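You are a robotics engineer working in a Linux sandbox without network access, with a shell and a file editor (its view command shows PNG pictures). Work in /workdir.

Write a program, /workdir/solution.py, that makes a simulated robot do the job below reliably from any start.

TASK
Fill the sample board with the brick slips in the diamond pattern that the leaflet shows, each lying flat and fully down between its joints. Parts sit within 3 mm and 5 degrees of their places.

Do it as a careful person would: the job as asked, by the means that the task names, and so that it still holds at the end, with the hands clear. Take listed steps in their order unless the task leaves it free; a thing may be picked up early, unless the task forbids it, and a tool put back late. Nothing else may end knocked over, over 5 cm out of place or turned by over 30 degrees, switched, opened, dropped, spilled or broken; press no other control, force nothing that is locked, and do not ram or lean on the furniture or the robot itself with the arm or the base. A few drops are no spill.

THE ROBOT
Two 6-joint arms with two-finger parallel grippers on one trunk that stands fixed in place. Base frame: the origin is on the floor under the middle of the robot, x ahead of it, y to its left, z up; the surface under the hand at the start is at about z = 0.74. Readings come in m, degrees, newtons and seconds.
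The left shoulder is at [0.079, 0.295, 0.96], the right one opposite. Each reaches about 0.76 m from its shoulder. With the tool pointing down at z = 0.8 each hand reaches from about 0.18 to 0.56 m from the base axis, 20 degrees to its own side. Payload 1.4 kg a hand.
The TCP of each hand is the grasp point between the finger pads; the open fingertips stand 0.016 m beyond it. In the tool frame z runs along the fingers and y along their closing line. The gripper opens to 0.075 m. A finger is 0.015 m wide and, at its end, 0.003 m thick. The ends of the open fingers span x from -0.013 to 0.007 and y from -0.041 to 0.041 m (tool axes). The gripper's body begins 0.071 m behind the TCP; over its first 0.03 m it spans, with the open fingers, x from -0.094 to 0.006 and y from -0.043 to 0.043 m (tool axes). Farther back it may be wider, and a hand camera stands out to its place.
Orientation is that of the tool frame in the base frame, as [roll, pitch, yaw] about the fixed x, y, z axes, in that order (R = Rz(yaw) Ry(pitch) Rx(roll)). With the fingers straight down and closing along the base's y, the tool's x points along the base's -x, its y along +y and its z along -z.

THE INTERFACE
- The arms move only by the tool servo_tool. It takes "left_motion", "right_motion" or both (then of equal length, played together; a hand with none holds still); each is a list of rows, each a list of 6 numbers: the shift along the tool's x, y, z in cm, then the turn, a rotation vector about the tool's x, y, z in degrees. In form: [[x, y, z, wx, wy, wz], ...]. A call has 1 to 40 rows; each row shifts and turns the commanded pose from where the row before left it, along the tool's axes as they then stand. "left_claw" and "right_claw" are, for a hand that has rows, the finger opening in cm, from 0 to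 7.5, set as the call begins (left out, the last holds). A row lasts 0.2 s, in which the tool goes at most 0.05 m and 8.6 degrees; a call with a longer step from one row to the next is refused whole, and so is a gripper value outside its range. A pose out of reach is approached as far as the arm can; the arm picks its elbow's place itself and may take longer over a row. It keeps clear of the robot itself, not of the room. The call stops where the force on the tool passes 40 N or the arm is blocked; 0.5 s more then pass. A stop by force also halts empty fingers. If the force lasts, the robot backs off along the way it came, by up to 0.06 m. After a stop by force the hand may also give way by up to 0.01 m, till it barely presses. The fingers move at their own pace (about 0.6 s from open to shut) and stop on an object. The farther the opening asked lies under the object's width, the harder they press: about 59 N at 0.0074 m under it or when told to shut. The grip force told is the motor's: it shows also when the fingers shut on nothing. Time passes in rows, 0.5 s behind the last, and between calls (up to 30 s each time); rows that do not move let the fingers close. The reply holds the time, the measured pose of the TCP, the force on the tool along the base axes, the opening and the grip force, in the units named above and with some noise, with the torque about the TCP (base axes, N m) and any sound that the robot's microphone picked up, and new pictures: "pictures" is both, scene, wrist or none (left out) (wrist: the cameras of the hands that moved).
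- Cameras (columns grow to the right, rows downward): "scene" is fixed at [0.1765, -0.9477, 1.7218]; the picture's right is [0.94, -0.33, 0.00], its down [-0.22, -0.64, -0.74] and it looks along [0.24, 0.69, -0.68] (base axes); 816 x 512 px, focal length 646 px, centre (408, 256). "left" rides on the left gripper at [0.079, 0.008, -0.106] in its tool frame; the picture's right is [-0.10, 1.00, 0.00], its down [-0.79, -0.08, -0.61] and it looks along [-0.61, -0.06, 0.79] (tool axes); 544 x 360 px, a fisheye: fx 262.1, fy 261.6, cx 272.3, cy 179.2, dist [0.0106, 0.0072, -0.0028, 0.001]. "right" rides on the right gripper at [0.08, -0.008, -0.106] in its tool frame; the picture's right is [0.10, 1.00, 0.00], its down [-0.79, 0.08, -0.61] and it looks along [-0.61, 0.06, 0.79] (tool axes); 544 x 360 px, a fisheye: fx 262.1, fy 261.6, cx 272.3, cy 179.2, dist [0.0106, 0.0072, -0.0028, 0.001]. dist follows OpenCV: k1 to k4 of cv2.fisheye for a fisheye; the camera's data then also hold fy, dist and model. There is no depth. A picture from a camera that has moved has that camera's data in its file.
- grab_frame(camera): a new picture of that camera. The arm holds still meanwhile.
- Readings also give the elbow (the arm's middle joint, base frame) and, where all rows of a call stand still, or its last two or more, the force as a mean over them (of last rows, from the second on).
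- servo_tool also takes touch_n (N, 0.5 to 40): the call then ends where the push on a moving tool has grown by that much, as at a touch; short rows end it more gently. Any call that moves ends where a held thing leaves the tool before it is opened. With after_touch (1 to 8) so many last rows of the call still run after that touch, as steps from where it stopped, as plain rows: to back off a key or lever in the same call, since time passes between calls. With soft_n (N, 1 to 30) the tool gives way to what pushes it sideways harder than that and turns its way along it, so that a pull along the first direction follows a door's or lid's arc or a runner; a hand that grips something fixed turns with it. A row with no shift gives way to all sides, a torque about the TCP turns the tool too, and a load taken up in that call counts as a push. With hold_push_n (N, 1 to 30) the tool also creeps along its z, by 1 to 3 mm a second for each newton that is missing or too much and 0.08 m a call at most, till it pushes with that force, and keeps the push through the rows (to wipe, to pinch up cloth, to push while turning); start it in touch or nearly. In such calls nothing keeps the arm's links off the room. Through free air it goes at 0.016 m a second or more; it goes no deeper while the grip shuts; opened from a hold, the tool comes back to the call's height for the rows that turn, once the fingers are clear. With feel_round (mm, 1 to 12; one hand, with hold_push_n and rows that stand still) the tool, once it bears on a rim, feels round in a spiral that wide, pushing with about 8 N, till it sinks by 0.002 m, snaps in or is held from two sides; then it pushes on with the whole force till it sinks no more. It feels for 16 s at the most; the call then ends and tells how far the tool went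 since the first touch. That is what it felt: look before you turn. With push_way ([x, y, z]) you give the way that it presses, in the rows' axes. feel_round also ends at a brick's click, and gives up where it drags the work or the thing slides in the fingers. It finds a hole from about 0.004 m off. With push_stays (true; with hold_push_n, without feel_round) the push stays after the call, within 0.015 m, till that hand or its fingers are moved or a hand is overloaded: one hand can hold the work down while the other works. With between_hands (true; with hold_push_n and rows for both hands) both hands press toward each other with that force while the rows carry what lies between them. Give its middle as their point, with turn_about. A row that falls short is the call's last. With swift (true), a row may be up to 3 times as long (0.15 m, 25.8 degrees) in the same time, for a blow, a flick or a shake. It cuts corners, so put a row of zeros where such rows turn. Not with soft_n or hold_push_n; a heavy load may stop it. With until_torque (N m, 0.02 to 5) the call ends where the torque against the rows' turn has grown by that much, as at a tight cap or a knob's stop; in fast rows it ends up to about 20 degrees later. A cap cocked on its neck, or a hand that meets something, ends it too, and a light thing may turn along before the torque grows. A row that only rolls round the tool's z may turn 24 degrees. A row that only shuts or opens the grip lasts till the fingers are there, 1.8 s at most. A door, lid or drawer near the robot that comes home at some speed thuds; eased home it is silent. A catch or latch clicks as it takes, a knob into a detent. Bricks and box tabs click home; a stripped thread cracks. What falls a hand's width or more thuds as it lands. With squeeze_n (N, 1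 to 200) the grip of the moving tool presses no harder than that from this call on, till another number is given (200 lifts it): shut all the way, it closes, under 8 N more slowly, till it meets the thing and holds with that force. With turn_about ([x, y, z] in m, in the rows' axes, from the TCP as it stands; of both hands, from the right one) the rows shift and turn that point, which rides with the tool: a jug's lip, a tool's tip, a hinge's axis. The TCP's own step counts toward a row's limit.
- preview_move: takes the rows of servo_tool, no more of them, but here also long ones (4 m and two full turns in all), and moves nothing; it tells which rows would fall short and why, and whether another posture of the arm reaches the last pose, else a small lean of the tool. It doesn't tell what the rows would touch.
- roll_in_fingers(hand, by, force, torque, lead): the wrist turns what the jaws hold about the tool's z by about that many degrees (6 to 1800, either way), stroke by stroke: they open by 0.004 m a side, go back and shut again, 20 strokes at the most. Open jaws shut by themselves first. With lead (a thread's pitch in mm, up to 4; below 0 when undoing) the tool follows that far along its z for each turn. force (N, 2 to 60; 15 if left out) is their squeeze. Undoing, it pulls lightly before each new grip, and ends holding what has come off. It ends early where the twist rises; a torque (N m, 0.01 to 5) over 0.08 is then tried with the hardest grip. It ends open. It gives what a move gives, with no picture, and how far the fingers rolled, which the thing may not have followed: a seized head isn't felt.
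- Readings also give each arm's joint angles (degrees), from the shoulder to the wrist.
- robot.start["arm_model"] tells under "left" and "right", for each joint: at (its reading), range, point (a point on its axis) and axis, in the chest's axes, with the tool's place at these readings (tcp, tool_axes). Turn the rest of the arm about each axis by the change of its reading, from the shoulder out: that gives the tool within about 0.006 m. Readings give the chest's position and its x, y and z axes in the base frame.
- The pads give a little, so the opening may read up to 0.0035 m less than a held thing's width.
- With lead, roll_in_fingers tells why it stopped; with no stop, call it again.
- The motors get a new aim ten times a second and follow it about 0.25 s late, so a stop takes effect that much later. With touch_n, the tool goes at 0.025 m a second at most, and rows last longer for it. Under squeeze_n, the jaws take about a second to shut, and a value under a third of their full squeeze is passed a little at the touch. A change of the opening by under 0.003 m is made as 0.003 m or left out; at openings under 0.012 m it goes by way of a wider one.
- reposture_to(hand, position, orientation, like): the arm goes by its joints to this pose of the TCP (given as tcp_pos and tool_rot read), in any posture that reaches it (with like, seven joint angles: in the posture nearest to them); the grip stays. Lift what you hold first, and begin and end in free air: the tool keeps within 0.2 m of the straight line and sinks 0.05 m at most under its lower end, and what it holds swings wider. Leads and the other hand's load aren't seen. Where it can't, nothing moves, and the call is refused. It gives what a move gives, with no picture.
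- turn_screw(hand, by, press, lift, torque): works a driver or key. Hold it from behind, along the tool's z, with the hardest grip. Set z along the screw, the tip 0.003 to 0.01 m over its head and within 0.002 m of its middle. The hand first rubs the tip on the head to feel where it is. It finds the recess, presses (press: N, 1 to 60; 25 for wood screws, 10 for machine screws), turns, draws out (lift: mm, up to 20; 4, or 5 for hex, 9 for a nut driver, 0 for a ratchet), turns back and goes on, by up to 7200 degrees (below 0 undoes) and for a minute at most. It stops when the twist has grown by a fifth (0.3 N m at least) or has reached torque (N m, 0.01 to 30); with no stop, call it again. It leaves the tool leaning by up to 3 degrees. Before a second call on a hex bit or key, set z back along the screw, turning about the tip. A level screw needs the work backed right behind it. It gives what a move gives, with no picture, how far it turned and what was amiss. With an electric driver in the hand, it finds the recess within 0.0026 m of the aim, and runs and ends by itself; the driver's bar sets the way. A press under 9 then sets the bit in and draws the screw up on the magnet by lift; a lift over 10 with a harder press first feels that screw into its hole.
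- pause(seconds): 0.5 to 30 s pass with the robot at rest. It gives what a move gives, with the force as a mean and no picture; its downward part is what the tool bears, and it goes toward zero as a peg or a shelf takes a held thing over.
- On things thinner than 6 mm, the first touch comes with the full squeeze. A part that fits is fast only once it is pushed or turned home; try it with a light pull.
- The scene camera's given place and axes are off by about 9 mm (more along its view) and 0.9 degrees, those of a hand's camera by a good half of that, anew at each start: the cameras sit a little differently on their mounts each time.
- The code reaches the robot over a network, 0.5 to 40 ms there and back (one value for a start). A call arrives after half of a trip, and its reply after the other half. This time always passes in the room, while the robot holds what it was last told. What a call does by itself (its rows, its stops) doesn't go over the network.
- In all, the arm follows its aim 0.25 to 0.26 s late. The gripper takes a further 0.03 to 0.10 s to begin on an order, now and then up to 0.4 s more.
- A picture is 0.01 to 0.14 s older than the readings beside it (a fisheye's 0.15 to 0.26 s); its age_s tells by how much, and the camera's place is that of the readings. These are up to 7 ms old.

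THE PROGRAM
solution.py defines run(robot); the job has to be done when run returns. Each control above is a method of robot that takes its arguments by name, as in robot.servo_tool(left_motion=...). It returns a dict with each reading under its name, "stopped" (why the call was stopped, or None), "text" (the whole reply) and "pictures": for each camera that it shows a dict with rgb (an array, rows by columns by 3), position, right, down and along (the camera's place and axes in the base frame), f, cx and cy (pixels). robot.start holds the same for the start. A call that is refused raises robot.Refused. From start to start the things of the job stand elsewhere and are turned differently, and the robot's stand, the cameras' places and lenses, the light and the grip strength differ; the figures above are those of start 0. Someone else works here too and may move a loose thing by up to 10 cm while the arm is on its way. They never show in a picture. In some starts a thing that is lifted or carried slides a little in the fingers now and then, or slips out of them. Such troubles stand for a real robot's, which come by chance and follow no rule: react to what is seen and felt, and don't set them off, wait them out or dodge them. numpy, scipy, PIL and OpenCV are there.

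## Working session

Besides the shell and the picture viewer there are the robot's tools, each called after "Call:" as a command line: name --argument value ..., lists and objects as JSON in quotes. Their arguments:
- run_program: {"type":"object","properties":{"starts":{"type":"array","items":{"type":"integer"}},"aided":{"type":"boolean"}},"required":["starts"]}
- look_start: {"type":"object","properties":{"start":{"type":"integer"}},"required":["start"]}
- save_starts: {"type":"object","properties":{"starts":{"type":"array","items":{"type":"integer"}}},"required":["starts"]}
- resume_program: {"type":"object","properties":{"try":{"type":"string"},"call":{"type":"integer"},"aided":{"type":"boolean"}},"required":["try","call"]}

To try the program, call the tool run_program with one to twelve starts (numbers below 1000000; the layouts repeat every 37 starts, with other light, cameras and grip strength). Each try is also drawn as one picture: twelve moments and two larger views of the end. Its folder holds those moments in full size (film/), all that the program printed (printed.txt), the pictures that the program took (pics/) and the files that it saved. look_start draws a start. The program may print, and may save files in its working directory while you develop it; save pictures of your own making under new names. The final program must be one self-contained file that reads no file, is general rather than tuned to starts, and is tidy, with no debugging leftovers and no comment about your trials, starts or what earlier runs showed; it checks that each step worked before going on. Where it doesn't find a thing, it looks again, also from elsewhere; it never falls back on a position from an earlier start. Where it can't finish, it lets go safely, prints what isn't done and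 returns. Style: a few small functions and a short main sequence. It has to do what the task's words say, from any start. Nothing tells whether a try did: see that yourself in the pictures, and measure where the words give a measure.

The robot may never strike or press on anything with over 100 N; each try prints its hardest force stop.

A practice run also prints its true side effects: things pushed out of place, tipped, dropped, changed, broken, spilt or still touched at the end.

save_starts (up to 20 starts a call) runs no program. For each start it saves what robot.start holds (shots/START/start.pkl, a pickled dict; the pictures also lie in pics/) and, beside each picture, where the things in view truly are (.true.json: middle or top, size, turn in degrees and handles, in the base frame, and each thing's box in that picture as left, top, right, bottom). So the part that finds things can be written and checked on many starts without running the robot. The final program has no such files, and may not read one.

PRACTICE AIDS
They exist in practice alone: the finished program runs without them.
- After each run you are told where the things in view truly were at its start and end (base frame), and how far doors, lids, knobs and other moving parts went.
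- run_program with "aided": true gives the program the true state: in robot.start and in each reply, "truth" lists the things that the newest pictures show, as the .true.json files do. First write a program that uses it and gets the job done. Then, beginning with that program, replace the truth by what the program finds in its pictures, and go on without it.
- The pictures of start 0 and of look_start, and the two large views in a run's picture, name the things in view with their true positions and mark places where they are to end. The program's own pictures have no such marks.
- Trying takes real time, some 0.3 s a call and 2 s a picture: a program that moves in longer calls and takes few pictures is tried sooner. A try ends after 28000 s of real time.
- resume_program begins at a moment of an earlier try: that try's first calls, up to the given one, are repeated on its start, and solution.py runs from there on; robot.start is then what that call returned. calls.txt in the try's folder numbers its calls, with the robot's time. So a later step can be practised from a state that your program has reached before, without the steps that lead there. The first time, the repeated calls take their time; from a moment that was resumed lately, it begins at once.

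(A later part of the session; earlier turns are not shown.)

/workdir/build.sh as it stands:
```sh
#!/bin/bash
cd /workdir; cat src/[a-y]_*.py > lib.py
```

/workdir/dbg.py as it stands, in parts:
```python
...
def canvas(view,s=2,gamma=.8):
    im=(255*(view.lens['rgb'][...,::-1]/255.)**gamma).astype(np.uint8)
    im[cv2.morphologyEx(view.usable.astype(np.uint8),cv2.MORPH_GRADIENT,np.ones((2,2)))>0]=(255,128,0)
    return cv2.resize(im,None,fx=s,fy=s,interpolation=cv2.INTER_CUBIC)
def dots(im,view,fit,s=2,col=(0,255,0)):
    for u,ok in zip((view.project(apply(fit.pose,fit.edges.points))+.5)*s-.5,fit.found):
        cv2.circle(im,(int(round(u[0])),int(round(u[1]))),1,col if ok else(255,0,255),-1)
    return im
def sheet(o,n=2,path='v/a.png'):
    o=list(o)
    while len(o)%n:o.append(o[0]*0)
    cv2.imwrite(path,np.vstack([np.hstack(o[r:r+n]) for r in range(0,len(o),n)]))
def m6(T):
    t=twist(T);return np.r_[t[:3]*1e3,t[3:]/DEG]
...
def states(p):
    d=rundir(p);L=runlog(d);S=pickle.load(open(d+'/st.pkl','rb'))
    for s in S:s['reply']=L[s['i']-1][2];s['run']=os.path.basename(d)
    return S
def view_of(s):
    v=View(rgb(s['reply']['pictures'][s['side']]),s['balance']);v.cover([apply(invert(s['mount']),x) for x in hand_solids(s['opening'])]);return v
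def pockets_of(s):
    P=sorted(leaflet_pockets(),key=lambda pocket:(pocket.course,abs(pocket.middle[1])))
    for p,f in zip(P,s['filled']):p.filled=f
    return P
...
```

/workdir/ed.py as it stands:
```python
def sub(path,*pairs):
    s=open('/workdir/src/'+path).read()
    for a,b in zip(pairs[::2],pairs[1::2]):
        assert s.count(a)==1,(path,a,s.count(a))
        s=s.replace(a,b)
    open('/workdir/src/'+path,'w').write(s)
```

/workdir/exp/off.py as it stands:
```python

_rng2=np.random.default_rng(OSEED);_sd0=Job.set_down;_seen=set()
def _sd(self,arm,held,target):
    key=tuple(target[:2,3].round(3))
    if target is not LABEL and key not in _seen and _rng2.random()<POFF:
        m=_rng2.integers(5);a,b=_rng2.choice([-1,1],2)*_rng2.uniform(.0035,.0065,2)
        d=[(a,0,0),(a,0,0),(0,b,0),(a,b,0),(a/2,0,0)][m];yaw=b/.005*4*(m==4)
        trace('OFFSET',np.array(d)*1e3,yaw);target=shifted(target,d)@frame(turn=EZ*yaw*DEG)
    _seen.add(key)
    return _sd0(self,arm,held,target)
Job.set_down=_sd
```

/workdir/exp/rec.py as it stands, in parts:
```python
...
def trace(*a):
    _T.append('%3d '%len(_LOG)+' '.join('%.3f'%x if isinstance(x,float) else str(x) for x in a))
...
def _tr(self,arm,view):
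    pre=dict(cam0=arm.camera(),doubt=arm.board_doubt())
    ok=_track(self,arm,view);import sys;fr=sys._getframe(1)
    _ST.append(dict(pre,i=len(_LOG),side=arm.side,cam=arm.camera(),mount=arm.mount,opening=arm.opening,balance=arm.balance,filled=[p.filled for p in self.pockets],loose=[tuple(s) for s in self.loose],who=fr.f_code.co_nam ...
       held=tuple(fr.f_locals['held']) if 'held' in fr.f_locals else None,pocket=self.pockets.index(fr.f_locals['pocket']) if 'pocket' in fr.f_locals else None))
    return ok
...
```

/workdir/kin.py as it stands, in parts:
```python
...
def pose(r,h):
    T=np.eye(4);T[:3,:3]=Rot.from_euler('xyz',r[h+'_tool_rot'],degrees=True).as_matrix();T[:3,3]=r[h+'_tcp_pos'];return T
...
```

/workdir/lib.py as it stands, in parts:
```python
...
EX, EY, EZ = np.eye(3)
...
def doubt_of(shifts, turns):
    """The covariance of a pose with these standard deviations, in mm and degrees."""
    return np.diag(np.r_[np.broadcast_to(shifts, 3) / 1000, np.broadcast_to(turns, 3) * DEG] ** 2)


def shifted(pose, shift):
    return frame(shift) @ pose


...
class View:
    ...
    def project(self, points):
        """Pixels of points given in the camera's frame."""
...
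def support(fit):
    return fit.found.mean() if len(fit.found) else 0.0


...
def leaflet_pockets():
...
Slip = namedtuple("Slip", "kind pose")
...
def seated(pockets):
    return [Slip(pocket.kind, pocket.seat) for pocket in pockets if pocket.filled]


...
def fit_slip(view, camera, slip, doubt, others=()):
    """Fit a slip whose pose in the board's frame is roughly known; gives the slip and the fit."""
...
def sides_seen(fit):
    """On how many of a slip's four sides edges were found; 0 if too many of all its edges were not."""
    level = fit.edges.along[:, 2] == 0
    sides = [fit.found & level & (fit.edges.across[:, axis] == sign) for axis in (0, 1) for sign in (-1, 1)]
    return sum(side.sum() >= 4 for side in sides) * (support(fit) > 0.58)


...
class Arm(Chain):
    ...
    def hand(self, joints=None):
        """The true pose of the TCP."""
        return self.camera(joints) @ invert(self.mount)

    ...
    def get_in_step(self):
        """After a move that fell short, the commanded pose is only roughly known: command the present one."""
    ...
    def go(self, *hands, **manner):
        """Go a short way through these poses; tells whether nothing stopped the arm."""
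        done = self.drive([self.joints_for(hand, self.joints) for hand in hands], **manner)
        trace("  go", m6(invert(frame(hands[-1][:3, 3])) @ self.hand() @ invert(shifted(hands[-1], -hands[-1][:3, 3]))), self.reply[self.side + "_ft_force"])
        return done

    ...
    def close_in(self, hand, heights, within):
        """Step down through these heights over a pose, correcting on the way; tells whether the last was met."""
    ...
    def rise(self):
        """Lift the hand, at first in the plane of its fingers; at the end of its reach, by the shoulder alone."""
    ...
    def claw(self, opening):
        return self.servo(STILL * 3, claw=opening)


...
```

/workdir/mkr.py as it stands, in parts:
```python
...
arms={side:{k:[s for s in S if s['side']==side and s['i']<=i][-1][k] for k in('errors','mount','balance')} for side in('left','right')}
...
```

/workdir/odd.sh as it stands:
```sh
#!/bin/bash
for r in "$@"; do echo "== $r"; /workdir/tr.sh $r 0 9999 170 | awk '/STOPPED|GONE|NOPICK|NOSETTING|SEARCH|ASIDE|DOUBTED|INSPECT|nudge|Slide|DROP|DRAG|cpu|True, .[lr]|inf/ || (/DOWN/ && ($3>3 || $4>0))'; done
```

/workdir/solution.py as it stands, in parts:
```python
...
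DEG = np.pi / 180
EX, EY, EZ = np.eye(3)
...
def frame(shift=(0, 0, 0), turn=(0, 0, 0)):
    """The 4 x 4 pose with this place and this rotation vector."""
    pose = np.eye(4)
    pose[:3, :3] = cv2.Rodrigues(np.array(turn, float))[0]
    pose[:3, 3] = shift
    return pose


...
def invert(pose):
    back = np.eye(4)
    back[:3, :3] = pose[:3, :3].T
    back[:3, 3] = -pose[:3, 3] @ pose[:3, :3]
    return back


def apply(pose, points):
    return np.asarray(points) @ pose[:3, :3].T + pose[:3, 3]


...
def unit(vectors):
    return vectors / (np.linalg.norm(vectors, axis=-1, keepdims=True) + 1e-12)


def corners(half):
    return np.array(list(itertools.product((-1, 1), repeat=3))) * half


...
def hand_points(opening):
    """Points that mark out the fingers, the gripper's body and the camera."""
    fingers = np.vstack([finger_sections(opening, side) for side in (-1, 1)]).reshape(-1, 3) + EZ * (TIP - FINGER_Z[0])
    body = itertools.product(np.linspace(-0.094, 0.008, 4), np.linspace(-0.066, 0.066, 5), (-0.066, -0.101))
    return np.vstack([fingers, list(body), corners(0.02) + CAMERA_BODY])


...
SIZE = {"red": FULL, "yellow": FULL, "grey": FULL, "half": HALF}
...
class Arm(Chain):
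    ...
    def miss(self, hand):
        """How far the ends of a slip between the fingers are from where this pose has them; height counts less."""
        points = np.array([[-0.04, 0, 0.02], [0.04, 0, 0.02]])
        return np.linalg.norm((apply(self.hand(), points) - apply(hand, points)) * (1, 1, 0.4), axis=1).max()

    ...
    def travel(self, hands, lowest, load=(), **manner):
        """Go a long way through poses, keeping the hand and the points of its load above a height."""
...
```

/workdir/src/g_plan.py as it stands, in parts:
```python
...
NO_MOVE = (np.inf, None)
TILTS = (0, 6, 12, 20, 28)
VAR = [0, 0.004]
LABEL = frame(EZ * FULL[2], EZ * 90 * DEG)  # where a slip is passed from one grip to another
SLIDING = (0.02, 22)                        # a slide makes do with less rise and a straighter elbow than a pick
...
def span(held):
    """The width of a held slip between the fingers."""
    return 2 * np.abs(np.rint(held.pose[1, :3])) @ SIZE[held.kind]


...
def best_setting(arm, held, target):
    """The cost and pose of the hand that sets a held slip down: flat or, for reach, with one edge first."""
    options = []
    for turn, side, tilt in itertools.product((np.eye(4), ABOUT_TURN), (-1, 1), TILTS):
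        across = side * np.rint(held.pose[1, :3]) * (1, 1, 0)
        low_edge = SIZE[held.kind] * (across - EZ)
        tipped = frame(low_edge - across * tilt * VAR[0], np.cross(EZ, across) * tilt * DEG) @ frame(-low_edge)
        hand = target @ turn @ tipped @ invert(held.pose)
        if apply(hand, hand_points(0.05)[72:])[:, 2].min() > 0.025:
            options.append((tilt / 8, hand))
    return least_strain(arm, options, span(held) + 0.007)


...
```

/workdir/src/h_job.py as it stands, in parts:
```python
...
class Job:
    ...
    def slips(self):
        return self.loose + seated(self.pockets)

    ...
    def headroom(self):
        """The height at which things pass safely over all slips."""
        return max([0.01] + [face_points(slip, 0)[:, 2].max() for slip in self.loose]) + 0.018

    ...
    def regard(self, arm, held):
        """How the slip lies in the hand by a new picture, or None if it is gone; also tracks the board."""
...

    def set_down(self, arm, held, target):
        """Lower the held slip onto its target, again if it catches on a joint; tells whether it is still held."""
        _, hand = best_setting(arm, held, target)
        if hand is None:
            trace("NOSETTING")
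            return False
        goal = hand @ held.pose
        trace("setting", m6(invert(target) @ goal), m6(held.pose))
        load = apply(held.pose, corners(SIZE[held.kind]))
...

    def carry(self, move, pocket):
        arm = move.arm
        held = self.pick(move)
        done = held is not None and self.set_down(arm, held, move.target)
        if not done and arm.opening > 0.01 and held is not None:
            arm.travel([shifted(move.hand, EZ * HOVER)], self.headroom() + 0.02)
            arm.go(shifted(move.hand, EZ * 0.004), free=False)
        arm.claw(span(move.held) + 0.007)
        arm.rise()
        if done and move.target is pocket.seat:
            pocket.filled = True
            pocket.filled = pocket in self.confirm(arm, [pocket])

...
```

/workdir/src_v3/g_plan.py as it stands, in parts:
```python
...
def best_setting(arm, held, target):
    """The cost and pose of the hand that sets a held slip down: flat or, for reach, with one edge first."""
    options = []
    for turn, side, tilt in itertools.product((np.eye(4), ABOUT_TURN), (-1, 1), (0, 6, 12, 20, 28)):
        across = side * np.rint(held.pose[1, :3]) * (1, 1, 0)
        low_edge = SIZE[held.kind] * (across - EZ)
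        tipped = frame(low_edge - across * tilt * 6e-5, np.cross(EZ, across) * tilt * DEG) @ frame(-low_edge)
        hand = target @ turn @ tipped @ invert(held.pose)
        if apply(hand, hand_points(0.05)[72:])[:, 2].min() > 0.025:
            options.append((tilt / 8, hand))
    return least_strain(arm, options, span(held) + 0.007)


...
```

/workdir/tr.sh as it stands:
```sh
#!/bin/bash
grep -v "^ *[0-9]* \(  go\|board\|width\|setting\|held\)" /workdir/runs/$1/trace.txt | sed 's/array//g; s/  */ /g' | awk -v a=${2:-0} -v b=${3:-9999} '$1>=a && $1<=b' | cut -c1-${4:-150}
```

```bash
cd /workdir && cat > exp/rel.py <<'E'

def tell(robot,what,near=(.205,-.06,.762)):
    T=robot.grab_frame(camera='right')['truth']
    t=min(T,key=lambda t:np.linalg.norm(np.array(t['centre'])-near));print(what,np.round((np.array(t['centre'])-near)*1e3,1),t['yaw'],t['tilt'])
def exp(job,robot):
    arm=job.arms[1];arm.get_in_step();h=arm.hand();print(m6(h));up=shifted(h,EZ*.012+EX*.001)
    arm.close_in(up,[.002,0],.0009);tell(robot,'hover');print(m6(arm.hand()))
    arm.go(shifted(up,-EZ*.0125+EX*.004),step=.004,free=False)
    tell(robot,'held');print(m6(arm.hand()),arm.opening,arm.reply['right_ft_force'])
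    arm.claw(.057);tell(robot,'open');print(m6(arm.hand()),arm.opening,arm.reply['right_ft_force'])
    arm.rise();tell(robot,'risen')
E
python mkr.py 024_start81 450 exp/rel.py
```

```text
(no output)
```

Call:
resume_program --try "024_start81" --call 449 --aided true

```text
start 81: the program ran to its end; ended at 944 s after 10 calls; force stops 0; side effects: none; picture: runs/027_start81/film.png
truly, at the start (base frame, m): red brick slip middle [0.504, -0.213, 0.75], turned -105.0 degrees; yellow brick slip middle [0.297, 0.458, 0.75], turned -81.0 degrees; red brick slip middle [0.184, -0.353, 0.75], turned -107.0 degrees; red half slip middle [0.472, -0.36, 0.75], turned -72.0 degrees; grey brick slip middle [0.283, 0.325, 0.75], turned -97.0 degrees; grey brick slip middle [0.297, -0.2, 0.75], turned -85.0 degrees; red half slip middle [0.543, 0.354, 0.75], turned -94.0 degrees; grey brick slip middle [0.28, -0.359, 0.75], turned -92.0 degrees; grey brick slip middle [0.377, -0.197, 0.75], turned -88.0 degrees; red half slip middle [0.363, -0.313, 0.75], turned -92.0 degrees; grey brick slip middle [0.442, 0.303, 0.75], turned -86.0 degrees; grey brick slip middle [0.198, -0.211, 0.75], turned -84.0 degrees; red half slip middle [0.431, 0.406, 0.75], turned -105.0 degrees; red brick slip middle [0.36, 0.331, 0.75], turned -92.0 degrees; yellow brick slip middle [0.198, 0.301, 0.75], turned -80.0 degrees; red brick slip middle [0.182, 0.474, 0.75], turned -68.0 degrees
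truly, at the end (base frame, m): red brick slip middle [0.445, -0.059, 0.762], turned 90.0 degrees; yellow brick slip middle [0.445, 0.05, 0.762], turned -90.0 degrees; red brick slip middle [0.205, -0.06, 0.762], turned -90.0 degrees; red half slip middle [0.385, -0.087, 0.762], turned 90.0 degrees; grey brick slip middle [0.386, 0.105, 0.762], turned -90.0 degrees; grey brick slip middle [0.325, 0.16, 0.762], turned -89.0 degrees; red half slip middle [0.384, 0.187, 0.762], turned 90.0 degrees; grey brick slip middle [0.264, -0.004, 0.762], turned 90.0 degrees; grey brick slip middle [0.325, -0.059, 0.762], turned 90.0 degrees; red half slip middle [0.264, 0.187, 0.762], turned -90.0 degrees; grey brick slip middle [0.384, -0.005, 0.762], turned -90.0 degrees; grey brick slip middle [0.265, 0.105, 0.762], turned 90.0 degrees; red half slip middle [0.265, -0.087, 0.762], turned 90.0 degrees; red brick slip middle [0.446, 0.159, 0.762], turned -90.0 degrees; yellow brick slip middle [0.205, 0.05, 0.762], turned -90.0 degrees; red brick slip middle [0.182, 0.474, 0.75], turned -68.0 degrees
[-115.  -108.5   21.6  116.  -116.5  -20.8]
hover [  0.   1.  21.] -90.0 14
[-114.2 -108.8   33.6  115.8 -116.2  -20.8]
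held [  3.   0.  13.] -90.0 14
[-111.1 -109.2   25.5  115.8 -116.5  -21. ] 0.0503 [-1.1, 0.2, 0.9]
open [ 0.  0.  0.] -90.0 0
[-113.1 -109.6   27.   115.3 -116.2  -21.5] 0.0572 [-0.6, 0.3, 1.2]
risen [ 0.  0.  0.] -90.0 0
```

```bash
cd /workdir && python - <<'E'
from ed import sub
import re
sub('g_plan.py',
'''        tipped = frame(low_edge - across * tilt * VAR[0], np.cross(EZ, across) * tilt * DEG) @ frame(-low_edge)
''','''        tipped = frame(low_edge, np.cross(EZ, across) * tilt * DEG) @ frame(-low_edge)
''','''(-1, 1), TILTS):''','''(-1, 1), (0, 6, 12, 20, 28)):''',
'''TILTS = (0, 6, 12, 20, 28)
VAR = [0, 0.004]
''','')
s=open('src/h_job.py').read()
a=s.index('    def set_down(');b=s.index('    def carry(')
s=s[:a]+'''    def bring(self, arm, held, hand):
        """Carry the held slip to above this pose of the hand, coming in from the side rather than over laid slips."""
        load, start = apply(held.pose, corners(SIZE[held.kind])), arm.hand()[:3, 3]
        way = [shifted(hand, EZ * (self.headroom() - apply(hand, load)[:, 2].min()))]
        if start[0] > hand[0, 3] and abs(start[1]) > 0.22:
            way.insert(0, shifted(way[0], EY * (np.sign(start[1]) * 0.24 - hand[1, 3])))
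        return arm.travel(way, self.headroom(), [load])

    def lower(self, arm, held, hand):
        """Lower the slip till the fingertips reach the joints, a tilted one against its joint; tells whether it sank."""
        rest = shifted(hand, EZ * max(0, -apply(hand, hand_points(span(held)))[:, 2].min()))
        low_side = unit((hand @ held.pose)[:3, 2] * (1, 1, 0))
        arm.go(shifted(rest, 0.004 * (low_side - EZ)), step=0.004, free=False)
        load = apply(held.pose, corners(SIZE[held.kind]))
        trace("DOWN", (apply(arm.hand(), load) - apply(rest, load))[:, 2].max() * 1000, 0, low_side)
        return (apply(arm.hand(), load) - apply(rest, load))[:, 2].max() < 0.0055

    def set_down(self, arm, held, target):
        """Bring the held slip onto its target, again if it catches on a joint; tells whether it may be let go."""
        for attempt in range(3):
            _, hand = best_setting(arm, held, target)
            if hand is None or not self.bring(arm, held, hand):
                trace("NOSETTING", hand is None)
                return False
            goal = hand @ held.pose
            trace("setting", np.degrees(np.arccos(min(1, goal[2, 2]))), m6(held.pose))
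            for heights, within in (([0.026, 0.021, 0.018], 0.003), ([0.015, 0.013], 0.0009)):
                held = self.regard(arm, held)
                if held is None:
                    return False
                hand = goal @ invert(held.pose)
                arm.close_in(hand, heights, within)
            trace("off" if arm.miss(shifted(hand, EZ * 0.013)) < 0.005 else "MISSED", m6(invert(goal) @ arm.hand() @ held.pose))
            if arm.miss(shifted(hand, EZ * 0.013)) < 0.005 and (self.lower(arm, held, hand) or attempt == 2):
                return True
        return False

'''+s[b:]
open('src/h_job.py','w').write(s)
E
sed -i "s/held=tuple(fr.f_locals\['held'\]) if 'held' in fr.f_locals else None/held=tuple(fr.f_locals['held']) if fr.f_locals.get('held') else None/" exp/rec.py
sed -i 's/STOPPED|GONE/STOPPED|MISSED|WIDE|OFFSET|GONE/; s/\$3>3 ||/$3>4 ||/' odd.sh
./mkd.sh 1 6 .35; echo "OSEED,POFF=1,.35" >> solution.py; cat exp/off.py >> solution.py
```

```text
(no output)
```

Call:
run_program --starts '[38,39,49,50]' --aided true

```text
start 38: the program ran to its end; ended at 1423 s after 728 calls; force stops 0; side effects: none; picture: runs/028_start38/film.png
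truly, at the start (base frame, m): red brick slip middle [0.498, -0.316, 0.75], turned -81.0 degrees; yellow brick slip middle [0.333, 0.368, 0.75], turned -85.0 degrees; red brick slip middle [0.24, -0.482, 0.75], turned -94.0 degrees; red half slip middle [0.565, -0.429, 0.75], turned -104.0 degrees; grey brick slip middle [0.332, 0.234, 0.75], turned -94.0 degrees; grey brick slip middle [0.336, -0.326, 0.75], turned -91.0 degrees; red half slip middle [0.585, 0.323, 0.75], turned -103.0 degrees; grey brick slip middle [0.335, -0.477, 0.75], turned -73.0 degrees; grey brick slip middle [0.42, -0.306, 0.75], turned -83.0 degrees; red half slip middle [0.469, -0.469, 0.75], turned 33.0 degrees; grey brick slip middle [0.586, 0.166, 0.75], turned -86.0 degrees; grey brick slip middle [0.235, -0.335, 0.75], turned -120.0 degrees; red half slip middle [0.459, 0.339, 0.75], turned -79.0 degrees; red brick slip middle [0.457, 0.216, 0.75], turned 64.0 degrees; yellow brick slip middle [0.247, 0.213, 0.75], turned -87.0 degrees; red brick slip middle [0.228, 0.386, 0.75], turned -85.0 degrees
truly, at the end (base frame, m): red brick slip middle [0.496, -0.16, 0.762], turned -90.0 degrees; yellow brick slip middle [0.256, -0.05, 0.762], turned -90.0 degrees; red brick slip middle [0.255, -0.16, 0.762], turned 90.0 degrees; red half slip middle [0.316, -0.187, 0.762], turned -90.0 degrees; grey brick slip middle [0.435, 0.004, 0.762], turned -90.0 degrees; grey brick slip middle [0.374, 0.06, 0.762], turned 90.0 degrees; red half slip middle [0.316, 0.088, 0.762], turned -90.0 degrees; grey brick slip middle [0.375, -0.16, 0.762], turned -90.0 degrees; grey brick slip middle [0.435, -0.105, 0.762], turned -90.0 degrees; red half slip middle [0.436, -0.188, 0.762], turned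 90.0 degrees; grey brick slip middle [0.315, 0.004, 0.762], turned -90.0 degrees; grey brick slip middle [0.315, -0.105, 0.762], turned -90.0 degrees; red half slip middle [0.435, 0.087, 0.762], turned -90.0 degrees; red brick slip middle [0.496, 0.06, 0.762], turned 90.0 degrees; yellow brick slip middle [0.496, -0.05, 0.762], turned -90.0 degrees; red brick slip middle [0.254, 0.06, 0.762], turned -90.0 degrees
A move was refused: it found no way there; nothing moved
Not done: no half slip lies at y = -0.137 m in course 4.

start 39: the program ran to its end; ended at 2042 s after 880 calls; force stops 0; side effects: none; picture: runs/028_start39/film.png
truly, at the start (base frame, m): red brick slip middle [0.501, -0.218, 0.75], turned -81.0 degrees; yellow brick slip middle [0.33, 0.445, 0.75], turned -99.0 degrees; red brick slip middle [0.228, -0.347, 0.75], turned -118.0 degrees; red half slip middle [0.575, -0.341, 0.75], turned -72.0 degrees; grey brick slip middle [0.332, 0.322, 0.75], turned -93.0 degrees; grey brick slip middle [0.34, -0.215, 0.75], turned 97.0 degrees; red half slip middle [0.513, 0.448, 0.75], turned 120.0 degrees; grey brick slip middle [0.321, -0.381, 0.75], turned -98.0 degrees; grey brick slip middle [0.422, -0.225, 0.75], turned -93.0 degrees; red half slip middle [0.453, -0.335, 0.75], turned -75.0 degrees; grey brick slip middle [0.508, 0.302, 0.75], turned -94.0 degrees; grey brick slip middle [0.235, -0.22, 0.75], turned -72.0 degrees; red half slip middle [0.413, 0.426, 0.75], turned -73.0 degrees; red brick slip middle [0.416, 0.324, 0.75], turned -94.0 degrees; yellow brick slip middle [0.222, 0.323, 0.75], turned -99.0 degrees; red brick slip middle [0.233, 0.467, 0.75], turned -99.0 degrees
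truly, at the end (base frame, m): red brick slip middle [0.495, -0.06, 0.762], turned 90.0 degrees; yellow brick slip middle [0.496, 0.051, 0.762], turned 90.0 degrees; red brick slip middle [0.256, 0.16, 0.762], turned 90.0 degrees; red half slip middle [0.46, -0.163, 0.762], turned -108.0 degrees; grey brick slip middle [0.435, 0.105, 0.762], turned -90.0 degrees; grey brick slip middle [0.376, 0.16, 0.762], turned 90.0 degrees; red half slip middle [0.435, 0.264, 0.762], turned 90.0 degrees; grey brick slip middle [0.315, -0.005, 0.762], turned 90.0 degrees; grey brick slip middle [0.376, -0.06, 0.762], turned 90.0 degrees; red half slip middle [0.436, -0.087, 0.762], turned 90.0 degrees; grey brick slip middle [0.435, -0.004, 0.762], turned -91.0 degrees; grey brick slip middle [0.315, 0.105, 0.762], turned 90.0 degrees; red half slip middle [0.435, 0.187, 0.762], turned -90.0 degrees; red brick slip middle [0.495, 0.16, 0.762], turned -90.0 degrees; yellow brick slip middle [0.254, 0.05, 0.762], turned 90.0 degrees; red brick slip middle [0.255, -0.059, 0.762], turned 90.0 degrees
Not done: no half slip lies at y = -0.137 m in course 4.
Not done: no half slip lies at y = 0.138 m in course 4.

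start 49: the program ran to its end; ended at 1368 s after 671 calls; force stops 0; side effects: none; picture: runs/028_start49/film.png
truly, at the start (base frame, m): red brick slip middle [0.582, -0.15, 0.75], turned 142.0 degrees; yellow brick slip middle [0.399, 0.544, 0.75], turned -86.0 degrees; red brick slip middle [0.303, -0.314, 0.75], turned -94.0 degrees; red half slip middle [0.605, -0.3, 0.75], turned -125.0 degrees; grey brick slip middle [0.394, 0.382, 0.75], turned -86.0 degrees; grey brick slip middle [0.396, -0.178, 0.75], turned -87.0 degrees; red half slip middle [0.612, 0.475, 0.75], turned 175.0 degrees; grey brick slip middle [0.385, -0.306, 0.75], turned -87.0 degrees; grey brick slip middle [0.482, -0.174, 0.75], turned -88.0 degrees; red half slip middle [0.478, -0.313, 0.75], turned -118.0 degrees; grey brick slip middle [0.64, 0.346, 0.75], turned -87.0 degrees; grey brick slip middle [0.27, -0.191, 0.75], turned -102.0 degrees; red half slip middle [0.532, 0.51, 0.75], turned -115.0 degrees; red brick slip middle [0.512, 0.359, 0.75], turned -99.0 degrees; yellow brick slip middle [0.308, 0.378, 0.75], turned -102.0 degrees; red brick slip middle [0.297, 0.533, 0.75], turned -102.0 degrees
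truly, at the end (base frame, m): red brick slip middle [0.546, -0.01, 0.762], turned -90.0 degrees; yellow brick slip middle [0.545, 0.1, 0.762], turned -89.0 degrees; red brick slip middle [0.304, -0.01, 0.762], turned 90.0 degrees; red half slip middle [0.365, -0.037, 0.762], turned -91.0 degrees; grey brick slip middle [0.485, 0.046, 0.762], turned -90.0 degrees; grey brick slip middle [0.426, 0.21, 0.762], turned -90.0 degrees; red half slip middle [0.364, 0.238, 0.762], turned 90.0 degrees; grey brick slip middle [0.365, 0.045, 0.762], turned 89.0 degrees; grey brick slip middle [0.426, -0.01, 0.762], turned 90.0 degrees; red half slip middle [0.485, -0.038, 0.762], turned -90.0 degrees; grey brick slip middle [0.366, 0.156, 0.762], turned -90.0 degrees; grey brick slip middle [0.484, 0.155, 0.762], turned -90.0 degrees; red half slip middle [0.485, 0.237, 0.762], turned 90.0 degrees; red brick slip middle [0.546, 0.209, 0.762], turned -90.0 degrees; yellow brick slip middle [0.305, 0.1, 0.762], turned 90.0 degrees; red brick slip middle [0.305, 0.21, 0.762], turned 90.0 degrees

start 50: the program ran to its end; ended at 1329 s after 636 calls; force stops 0; side effects: none; picture: runs/028_start50/film.png
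truly, at the start (base frame, m): red brick slip middle [0.628, -0.362, 0.75], turned -131.0 degrees; yellow brick slip middle [0.382, 0.314, 0.75], turned -90.0 degrees; red brick slip middle [0.293, -0.488, 0.75], turned -101.0 degrees; red half slip middle [0.637, -0.477, 0.75], turned -70.0 degrees; grey brick slip middle [0.397, 0.162, 0.75], turned -83.0 degrees; grey brick slip middle [0.387, -0.36, 0.75], turned -77.0 degrees; red half slip middle [0.603, 0.274, 0.75], turned -94.0 degrees; grey brick slip middle [0.382, -0.524, 0.75], turned -102.0 degrees; grey brick slip middle [0.478, -0.377, 0.75], turned -93.0 degrees; red half slip middle [0.485, -0.521, 0.75], turned -82.0 degrees; grey brick slip middle [0.559, 0.182, 0.75], turned -95.0 degrees; grey brick slip middle [0.264, -0.348, 0.75], turned -95.0 degrees; red half slip middle [0.521, 0.306, 0.75], turned -117.0 degrees; red brick slip middle [0.478, 0.174, 0.75], turned -83.0 degrees; yellow brick slip middle [0.29, 0.175, 0.75], turned -100.0 degrees; red brick slip middle [0.301, 0.316, 0.75], turned -105.0 degrees
truly, at the end (base frame, m): red brick slip middle [0.306, 0.011, 0.762], turned -90.0 degrees; yellow brick slip middle [0.306, -0.099, 0.762], turned -90.0 degrees; red brick slip middle [0.546, -0.21, 0.762], turned -90.0 degrees; red half slip middle [0.365, -0.237, 0.762], turned -90.0 degrees; grey brick slip middle [0.365, -0.045, 0.762], turned -91.0 degrees; grey brick slip middle [0.486, -0.046, 0.762], turned 90.0 degrees; red half slip middle [0.366, 0.038, 0.762], turned -90.0 degrees; grey brick slip middle [0.425, -0.209, 0.762], turned 90.0 degrees; grey brick slip middle [0.485, -0.155, 0.762], turned -90.0 degrees; red half slip middle [0.485, -0.238, 0.762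], turned -90.0 degrees; grey brick slip middle [0.425, 0.01, 0.762], turned -90.0 degrees; grey brick slip middle [0.366, -0.155, 0.762], turned 90.0 degrees; red half slip middle [0.485, 0.038, 0.762], turned 90.0 degrees; red brick slip middle [0.546, 0.01, 0.762], turned -90.0 degrees; yellow brick slip middle [0.546, -0.099, 0.762], turned -90.0 degrees; red brick slip middle [0.305, -0.21, 0.762], turned 90.0 degrees
```

```bash
cd /workdir; ./odd.sh 028_start38 028_start39 | grep -v "DOWN\|ASIDE" | cut -c1-130
```

```text
== 028_start38
 91 OFFSET [ 2.4 0. 0. ] -4.786
 92 DROP [ 99.5 234. 55.3]
 96 GONE
117 DROP [ 120.4 159.7 57.3]
121 GONE
161 NOPICK
218 OFFSET [ 5.1 0. 0. ] 0.000
219 DROP [ 67. -190.1 54.4]
223 GONE
265 DROP [ 63.6 204.3 56.2]
269 GONE
288 DROP [ 69.2 180. 58.6]
292 GONE
308 DROP [ 67.6 179.7 69.4]
312 GONE
352 OFFSET [-4.7 0. 0. ] 0.000
374 OFFSET [-4.3 0. 0. ] 0.000
431 CHOSE grey 3 4.897 ('Slide', False, 'left', ([211.2, 214.8, -14.1, -0.1, -0.2, 94.2]))
434 CHOSE grey 3 4.897 ('Slide', False, 'left', ([210.7, 214.2, -14.5, -0.1, -0.1, 93.9]))
438 DRAG [ 1.5 6.3 1.8 -1.4 0.2 0.2] [-51.2 45.7 -4.3] [-46. 46. 0.] [4.9, -3.4, 6.1]
525 OFFSET [-5. -3.8 0. ] -0.000
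571 STOPPED stopped in row 8 (left hand): the held thing left the tool; the commanded pose is now the measured one []
572 GONE
577 CHOSE nudge 0.000 [ 3.7 0.3 -0. ] (True, ([ 17.1, 0. , 0. ]))
594 STOPPED stopped in row 6 (right hand): the held thing left the tool; the commanded pose is now the measured one []
595 GONE
610 STOPPED None ["right hand out of reach, approached as far as the arm can: row 20 (row 20: the arm would meet the robot's body;
648 INSPECT
659 DOUBTED half 3 -0.137
661 CHOSE nudge 0.000 [ 0.8 0.1 -0. ] (True, ([ 12.5, 0. , 0. ]))
669 CHOSE nudge 0.000 [ 2. -0.1 -0. ] (True, ([ 13.1, 0. , 0. ]))
677 CHOSE nudge 0.000 [ 1.3 -0.5 -0. ] (True, ([ 12.7, 0. , 0. ]))
689 INSPECT
702 DOUBTED half 3 -0.137
709 INSPECT
722 DOUBTED half 3 -0.137
725 DOUBTED half 3 0.138
729 cpu 166.330
== 028_start39
 88 OFFSET [ 2.4 0. 0. ] -4.786
 89 DROP [ 76.9 225.9 51.4]
 93 GONE
117 DROP [ 113.1 151.6 59.6]
121 GONE
210 OFFSET [ 5.1 0. 0. ] 0.000
211 DROP [ 71.8 -186.6 54.6]
215 GONE
251 WIDE 0.365 115 [ 5.2 -13.6 27.4 -0.3 0.7 0.3]
257 STOPPED stopped in row 8 (left hand): the held thing left the tool; the commanded pose is now the measured one []
258 GONE
272 WIDE 0.472 89 [ 10.1 -16.1 30.3 1.4 -0.1 -1.9]
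273 DROP [ 64. 189.2 52.2]
277 GONE
293 STOPPED stopped in row 8 (left hand): the held thing left the tool; the commanded pose is now the measured one []
294 GONE
309 DROP [ 64. 189.5 53.6]
313 GONE
333 DROP [ 62.6 191.7 51.2]
337 GONE
381 OFFSET [-4.7 0. 0. ] 0.000
415 CHOSE nudge 0.000 [ 2. 0.3 -0. ] (True, ([ 11.8, 0. , 0. ]))
432 OFFSET [-4.3 0. 0. ] 0.000
466 CHOSE nudge 0.000 [ 1.3 0.3 -0. ] (True, ([ 12.8, 0. , 0. ]))
469 CHOSE nudge 0.000 [ 1.4 0.3 -0. ] (True, ([ 14.1, 0. , 0. ]))
523 SEARCH
561 SEARCH
641 CHOSE red 4 3.471 ('Slide', False, 'right', ([-144.5, -398.8, -11.8, -0.1, 0.2, 61.4]))
644 CHOSE red 4 3.471 ('Slide', False, 'right', ([-149.1, -399.7, -11.6, 0. , 0. , 61.9]))
648 DRAG [-9.7 0.8 -1.6 -0.2 -1.8 -0.3] [67.6 -2.2 -1. ] [ 58. 0. 0.] [-4.0, -0.2, 9.1]
660 OFFSET [-5. -3.8 0. ] -0.000
693 CHOSE nudge 0.000 [ 1.7 -0.2 -0. ] (True, ([ 14.4, 0. , 0. ]))
701 INSPECT
710 SEARCH
747 SEARCH
784 INSPECT
797 SEARCH
834 SEARCH
871 INSPECT
881 cpu 342.579
```

View /workdir/runs/028_start39/film.png

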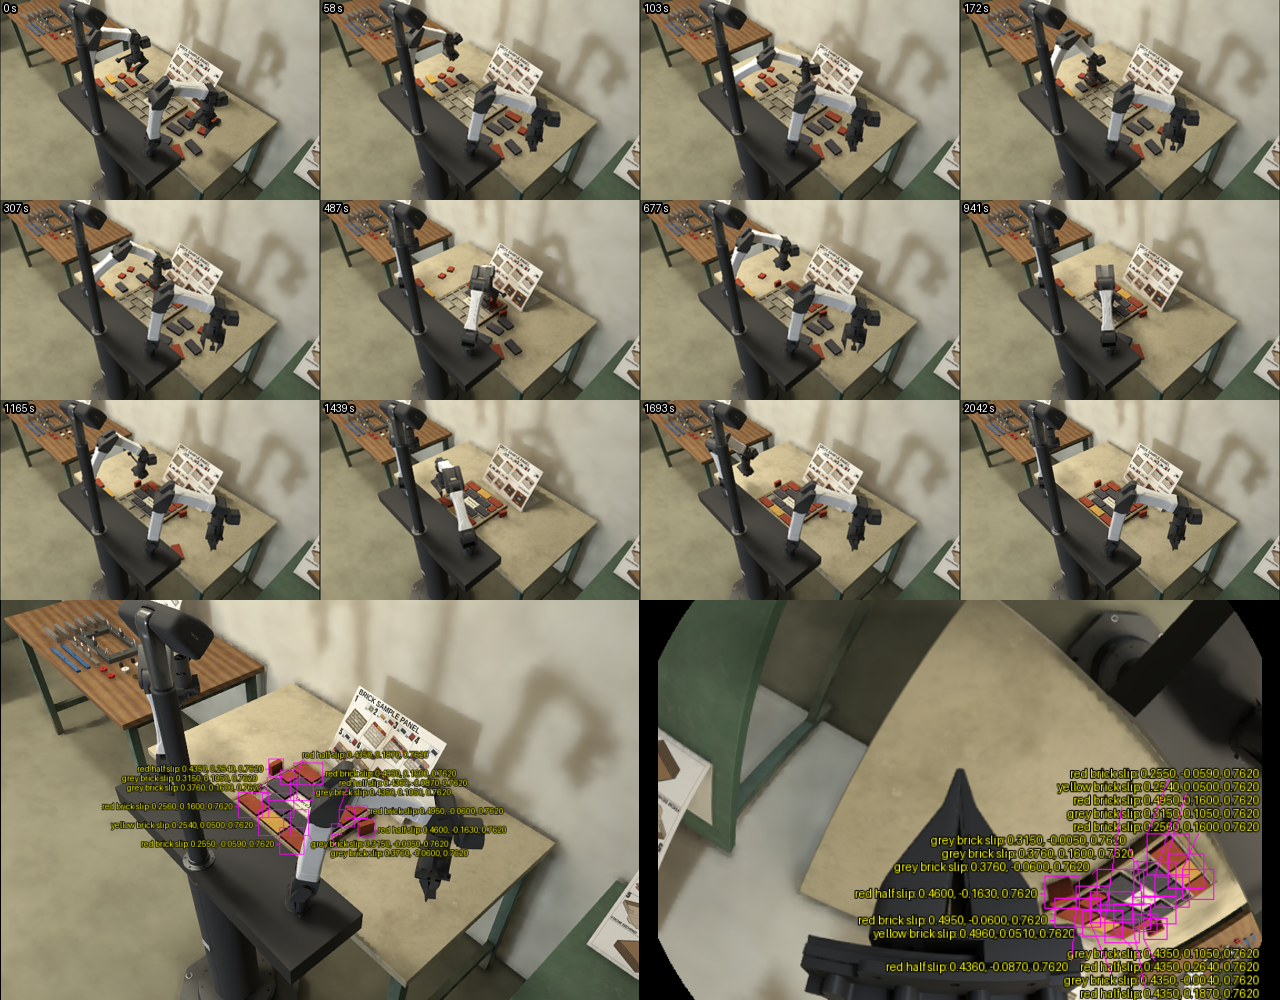

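```bash
cd /workdir && ./tr.sh 028_start39 211 380 175 | grep -v "CHECK\|off \|ASIDE"| head -70
```

```text
211 DROP [ 71.8 -186.6 54.6]
215 GONE
221 scan 10 [('grey', -35, -267, -14, 0, 0, 97), ('grey', -140, -271, -12, 0, 0, 108)]
223 scan 10 [('red', -148, -400, -12, 0, 1, 62), ('grey', -35, -266, -13, 0, 0, 97), ('grey', 45, -276, -13, 0, 0, 87), ('grey', -141, -272, -13, 0, 0, 107)]
225 scan 10 [('grey', 50, -274, -12, 0, 0, 88), ('grey', -32, -265, -14, 0, 0, 98)]
227 scan 10 [('half', 82, -387, -12, 0, 0, 106), ('red', -145, -401, -12, 0, 0, 63), ('grey', -51, -434, -12, 0, 0, 83), ('grey', 47, -274, -14, 0, 0, 88)]
227 CHOSE half 1 -0.463 ('Carry', False, 'right', ([ 81.5, -386.7, -11.6, 0.2, 0.1, 106.4]))
229 scan 10 [('half', 80, -387, -13, 0, 0, 105), ('grey', -53, -435, -14, 0, 0, 82)]
229 CHOSE half 1 -0.461 ('Carry', False, 'right', ([ 80.4, -386.8, -13.4, -0.4, 0.4, 105.3]))
245 DOWN 0.031 0 [ 0. 0.3 0. ]
248 CHOSE half 1 -0.280 ('Carry', False, 'left', ([140.2, 399.4, -12.8, 0.1, -0.3, 120.9]))
251 WIDE 0.365 115 [ 5.2 -13.6 27.4 -0.3 0.7 0.3]
251 scan 9 [('half', 139, 397, -13, 0, 0, 120), ('half', 40, 375, -13, 0, 0, 107)]
251 CHOSE half 1 -0.578 ('Carry', False, 'left', ([139.1, 397.3, -12.6, -0.3, 0.2, 120. ]))
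257 STOPPED stopped in row 8 (left hand): the held thing left the tool; the commanded pose is now the measured one []
258 GONE
263 scan 9 [('half', 42, 375, -12, 0, 0, 106), ('half', 136, 396, -11, 0, 0, 119), ('yellow', -151, 273, -13, 0, 0, 80), ('red', -138, 417, -13, 0, 0, 80)]
263 CHOSE half 1 -0.573 ('Carry', False, 'left', ([136.3, 396.4, -11.3, -0. , -0. , 119.3]))
265 scan 9 [('half', 133, 399, -13, 0, 0, 120), ('half', 39, 377, -13, 0, 0, 107)]
265 CHOSE half 1 -0.567 ('Carry', False, 'left', ([133.3, 399.3, -12.6, -0.4, 0.3, 119.9]))
272 WIDE 0.472 89 [ 10.1 -16.1 30.3 1.4 -0.1 -1.9]
273 DROP [ 64. 189.2 52.2]
277 GONE
283 scan 8 []
285 scan 9 [('half', 65, 246, -13, 0, 0, 94), ('yellow', -152, 273, -12, 0, 0, 80)]
285 CHOSE half 1 -0.430 ('Carry', False, 'left', ([ 65. , 246.4, -12.7, -0. , 0. , 93.6]))
287 scan 9 [('half', 65, 248, -15, 0, 0, 94), ('yellow', -152, 274, -14, 0, 0, 81)]
287 CHOSE half 1 -0.431 ('Carry', False, 'left', ([ 65.4, 248. , -14.7, -0.2, 0.2, 93.7]))
293 STOPPED stopped in row 8 (left hand): the held thing left the tool; the commanded pose is now the measured one []
294 GONE
299 scan 9 [('half', 65, 248, -12, 0, 0, 82), ('yellow', -152, 274, -11, 0, 0, 80)]
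299 CHOSE half 1 -0.430 ('Carry', False, 'left', ([ 65. , 248.2, -12.4, 0. , -0. , 82.4]))
301 scan 9 [('half', 66, 250, -14, 0, 0, 83), ('yellow', -151, 275, -13, 0, 0, 81)]
301 CHOSE half 1 -0.432 ('Carry', False, 'left', ([ 66.1, 249.7, -13.7, -0.1, 0.2, 82.7]))
309 DROP [ 64. 189.5 53.6]
313 GONE
319 scan 8 []
321 scan 8 [('yellow', -152, 273, -12, 0, 0, 81)]
323 scan 9 [('half', 62, 247, -12, 0, 0, 89), ('yellow', -152, 274, -11, 0, 0, 80)]
323 CHOSE half 1 -0.423 ('Carry', False, 'left', ([ 61.6, 247.3, -12. , 0.1, -0.1, 88.5]))
325 scan 9 [('half', 62, 247, -13, 0, 0, 89), ('yellow', -152, 274, -13, 0, 1, 81)]
325 CHOSE half 1 -0.425 ('Carry', False, 'left', ([ 62.4, 247.4, -12.6, -0.2, 0.3, 88.6]))
333 DROP [ 62.6 191.7 51.2]
337 GONE
343 scan 8 []
345 scan 8 [('yellow', -152, 273, -12, 0, 0, 81)]
347 scan 8 [('yellow', -152, 274, -12, 0, 0, 80)]
349 scan 8 [('yellow', -152, 274, -12, 0, 0, 80)]
349 CHOSE half 1 -0.078 ('Carry', False, 'left', ([ 39. , 376.5, -13.4, -0.1, 0.4, 107.1]))
351 scan 8 [('half', 41, 376, -13, 0, 0, 107), ('yellow', -152, 275, -13, 0, 0, 80), ('red', -139, 419, -13, 0, 0, 80)]
351 CHOSE half 1 -0.381 ('Carry', False, 'left', ([ 40.6, 376.2, -13.2, -0.3, 0.2, 106.7]))
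368 DOWN -0.080 0 [-0.1 -0.2 0. ]
371 CHOSE grey 2 -0.094 ('Carry', False, 'right', ([ 46.9, -274.3, -14.2, -0.1, 0.2, 88.2]))
374 scan 7 [('red', -144, -398, -11, 0, 0, 62), ('grey', 49, -276, -15, 0, 0, 87), ('grey', -33, -266, -14, -1, 0, 98), ('grey', -138, -272, -13, 0, 0, 108)]
374 CHOSE grey 2 -0.397 ('Carry', False, 'right', ([ 48.7, -276.1, -14.5, -0. , -0.1, 87.4]))
```

```bash
cd /workdir && sed 's/array//g; s/  */ /g' runs/028_start38/trace.txt | awk '$1>=545 && $1<=729' | grep -v " go \| held \|width" | grep "half 3\|board\|WIDE\|CHOSE\|DOUB\|STOP\|INSP" | cut -c1-140 | head -90
```

```text
548 board 0.899 178 [ 1.3 0.6 -0.2 -0.1 -0.2 0.1]
552 board 0.914 163 [-0.3 0.2 0.4 0. 0. 0.1]
561 board 0.798 243 [-1.1 -1.5 -0.2 -0.1 0. -0.1]
563 board 0.895 266 [-0.7 1.4 -1. 0.3 -0. 0.3]
563 CHOSE yellow 4 -3.052 ('Carry', False, 'left', ([-123.9, -2.7, 13.5, 4.9, 16. , 89.4]))
565 board 0.849 192 [-1.7 -2.6 -0.4 -0.3 0.2 -0.3]
565 CHOSE yellow 4 -2.057 ('Carry', False, 'left', ([-121.7, -2.3, 12.9, 4.9, 16. , 89.1]))
577 board 0.897 263 [ 0.4 2.4 -0.5 0.3 -0. 0.2]
577 CHOSE nudge 0.000 [ 3.7 0.3 -0. ] (True, ([ 17.1, 0. , 0. ]))
585 board 0.890 281 [-0.6 -0.1 0.4 -0.1 0.1 0. ]
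585 CHOSE red 4 1.017 ('Carry', False, 'right', ([-135.3, -429.7, -13.4, 0.1, 0.6, 86.3]))
588 board 0.000 0 [-0. -0. 0. 0. 0. 0.]
588 CHOSE red 4 0.704 ('Carry', False, 'right', ([-134.7, -430.3, -13.4, -0.1, 0.2, 86.5]))
600 board 0.000 0 [-0. -0. 0. 0. 0. 0.]
600 CHOSE red 4 0.822 ('Carry', False, 'right', ([-135.3, -428.8, -12.4, 0. , 0. , 85.9]))
602 board 0.000 5 [-0. -0. 0. 0. 0. 0.]
602 CHOSE red 4 0.819 ('Carry', False, 'right', ([-137. , -429.2, -12. , -0. , 0.1, 85.6]))
609 board 0.000 2 [-0. -0. 0. 0. 0. 0.]
610 STOPPED None ["right hand out of reach, approached as far as the arm can: row 20 (row 20: the arm would meet the robot's body; short by 
615 board 0.941 205 [-2.3 0.8 -1.2 -0.1 0.1 0.1]
619 board 0.927 193 [-0.1 -0.2 -0.4 -0.1 -0.1 -0.1]
626 board 0.894 283 [ 0.3 -0.5 -0. -0.1 0. -0. ]
626 CHOSE red 4 1.857 ('Carry', False, 'left', ([-147.1, 438.5, -12.6, 0.2, 0.5, 95.3]))
629 board 0.000 0 [-0. 0. 0. 0. 0. 0.]
629 CHOSE red 4 1.970 ('Carry', False, 'left', ([-149.2, 437.4, -11.8, 0.3, 0.2, 95. ]))
636 board 0.000 0 [-0. 0. 0. 0. 0. 0.]
638 board 0.889 153 [-1.9 0.1 -1. 0.4 0.1 -0.1]
642 board 0.766 124 [-0.5 -0.5 0.7 0. 0.3 -0.4]
648 board 0.882 211 [ 1.3 0.9 0.4 -0.1 0. 0.4]
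648 INSPECT
650 board 0.912 194 [ 0.7 -0.7 0.2 0. -0.1 0.3]
652 board 0.749 287 [-0.6 -0.3 -0.1 0. -0.7 -0.2]
654 board 0.851 315 [ 0.1 0.5 -0.9 -0.1 0. 0. ]
654 CHECK half 3 -0.137 3 1.000 True 1.163 3.484
656 board 0.813 235 [-2.1 0.1 -0.1 0.3 0.2 -0.2]
656 CHECK half 3 0.138 4 0.977 True 1.397 4.641
659 board 0.771 240 [ 0.5 -0.6 -0.5 -0.1 -0.1 -0. ]
659 CHECK half 3 -0.137 3 0.818 True 0.715 3.912
659 DOUBTED half 3 -0.137
661 board 0.819 226 [ 1.6 -1.1 0.4 0. 0.1 -0.3]
661 CHECK half 3 -0.137 3 0.818 True 0.553 5.752
661 CHOSE nudge 0.000 [ 0.8 0.1 -0. ] (True, ([ 12.5, 0. , 0. ]))
669 board 0.791 225 [-2. 1.3 0.3 0.1 0.2 0.5]
669 CHECK half 3 -0.137 4 0.977 True 0.305 8.126
669 CHOSE nudge 0.000 [ 2. -0.1 -0. ] (True, ([ 13.1, 0. , 0. ]))
677 board 0.760 217 [-0.1 -0.3 0. 0.1 0.1 0.1]
677 CHECK half 3 -0.137 3 0.773 True 0.820 4.390
677 CHOSE nudge 0.000 [ 1.3 -0.5 -0. ] (True, ([ 12.7, 0. , 0. ]))
685 board 0.809 220 [ 0.3 -0.2 0.5 0.1 0.1 -0.1]
685 CHECK half 3 -0.137 3 0.773 True 0.838 4.464
685 CHOSE half 3 -3.176 ('Carry', False, 'right', ([ -61.8, -140. , 22.3, -3.6, -8.5, 179.5]))
687 board 0.838 364 [ 2.6 -0.1 0.5 0.2 -0.3 -0.2]
687 CHECK half 3 -0.137 4 0.923 False 0.377 0.199
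689 board 0.711 239 [-1.9 0. -0.8 -0.3 0.3 0.3]
689 INSPECT
691 board 0.757 280 [ 2.4 1. 1.4 0.7 -0. -0.4]
693 board 0.783 184 [-0.1 0.6 1.5 0.2 -0.3 0.3]
695 board 0.828 296 [ 0.5 -1.6 -2.6 -0.2 -0.6 -0.1]
697 board 0.875 311 [-2.6 -0.1 0.6 -0.3 0. 0.2]
699 board 0.725 236 [-0.7 -0. -0.5 -0.2 0. 0.2]
699 CHECK half 3 -0.137 4 0.932 True 1.096 8.931
702 board 0.825 240 [ 0.9 0.5 -0.1 0.1 0. 0.2]
702 CHECK half 3 0.138 4 1.000 True 1.551 4.431
702 DOUBTED half 3 -0.137
705 board 0.832 226 [ 0.7 -0.5 -0.3 0. 0.2 -0.2]
705 CHECK half 3 -0.137 4 0.977 True 0.631 7.459
705 CHOSE half 3 -2.179 ('Carry', False, 'right', ([ -60.4, -137.2, 9.1, 4.7, 3.1, 89.3]))
707 board 0.795 171 [ 0.8 -0.5 -0.3 -0.1 0. -0.2]
707 CHECK half 3 -0.137 4 1.000 False 0.433 0.152
709 board 0.734 237 [-1.6 1.2 -0.6 -0. 0.2 0.6]
709 INSPECT
711 board 0.776 277 [ 3.4 -0. 2. 0.7 0.1 -0.7]
713 board 0.764 182 [ 0.2 0.6 1.2 0.1 -0.3 0.2]
715 board 0.828 302 [-0.6 -1. -2.4 -0.2 -0.5 0.1]
717 board 0.888 312 [-1.9 -0.1 0.1 -0.4 0.1 -0.2]
719 board 0.718 234 [-0.6 0.4 0.2 -0.2 -0. 0.3]
719 CHECK half 3 -0.137 4 1.000 True 0.867 7.335
722 board 0.822 241 [-0.1 0.2 -0.4 0.3 -0. -0.1]
722 CHECK half 3 0.138 4 0.977 True 1.880 6.627
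722 DOUBTED half 3 -0.137
725 board 0.822 230 [ 0.9 -0.5 -0.5 -0.2 -0. -0.2]
725 CHECK half 3 -0.137 4 0.841 True 0.457 6.364
725 DOUBTED half 3 0.138
728 board 0.856 298 [-2.3 -0.7 -0.9 0.1 -0.1 0.1]
728 CHECK half 3 0.138 4 1.000 True 1.482 3.630
```

```bash
cd /workdir && cat > an35.py <<'E'
from dbg import *
import sys
run=sys.argv[1];S={s['i']:s for s in states(run)};o=[]
for a in sys.argv[2:]:
    i,k=map(int,a.split(':'));s=S[i];v=view_of(s);P=pockets_of(s);p=P[k];home=Slip(p.kind,p.seat);oth=[x for x in seated(P) if x.pose is not p.seat]
    for d in(doubt_of(0.5, 0.4), doubt_of(4, (8, 5, 3))):
        sl,f=fit_slip(v,s['cam'],home,d,oth);print(i,support(f),len(f.found),sides_seen(f),m6(invert(p.seat)@sl.pose))
        im=dots(canvas(v,5),v,f,5);u=(v.project(f.pose[:3,3])*5).astype(int);im=np.pad(im,((200,200),(200,200),(0,0)));o.append(im[u[1]:u[1]+400,u[0]:u[0]+400])
sheet(o,4)
E
python - <<'E'
from dbg import *
print([(k,p.kind,p.course,round(p.middle[1],3)) for k,p in enumerate(sorted(leaflet_pockets(),key=lambda p:(p.course,abs(p.middle[1]))))])
E
python an35.py 028_start38 654:12 699:12 719:12 722:11
```

```text
[(0, 'yellow', 0, np.float64(0.0)), (1, 'red', 0, np.float64(-0.11)), (2, 'red', 0, np.float64(0.11)), (3, 'grey', 1, np.float64(-0.055)), (4, 'grey', 1, np.float64(0.055)), (5, 'half', 1, np.float64(-0.137)), (6, 'half', 1, np.float64(0.138)), (7, 'grey', 2, np.float64(-0.11)), (8, 'grey', 2, np.float64(0.11)), (9, 'grey', 3, np.float64(-0.055)), (10, 'grey', 3, np.float64(0.055)), (11, 'half', 3, np.float64(-0.137)), (12, 'half', 3, np.float64(0.138)), (13, 'yellow', 4, np.float64(0.0)), (14, 'red', 4, np.float64(-0.11)), (15, 'red', 4, np.float64(0.11))]
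654 0.9423076923076923 52 4 [-0.22 -0.52 -0.04  0.04 -0.04  0.01]
654 0.9444444444444444 54 4 [-2.22 -0.67  1.98  0.59  0.44  0.18]
699 0.0 0 0 [-0.  0.  0. -0.  0.  0.]
699 0.0 0 0 [-0.  0.  0. -0.  0.  0.]
719 0.0 0 0 [-0.  0.  0. -0.  0.  0.]
719 0.0 0 0 [-0.  0.  0. -0.  0.  0.]
722 0.0 0 0 [ 0. -0.  0.  0.  0.  0.]
722 0.0 0 0 [ 0. -0.  0.  0.  0.  0.]
```

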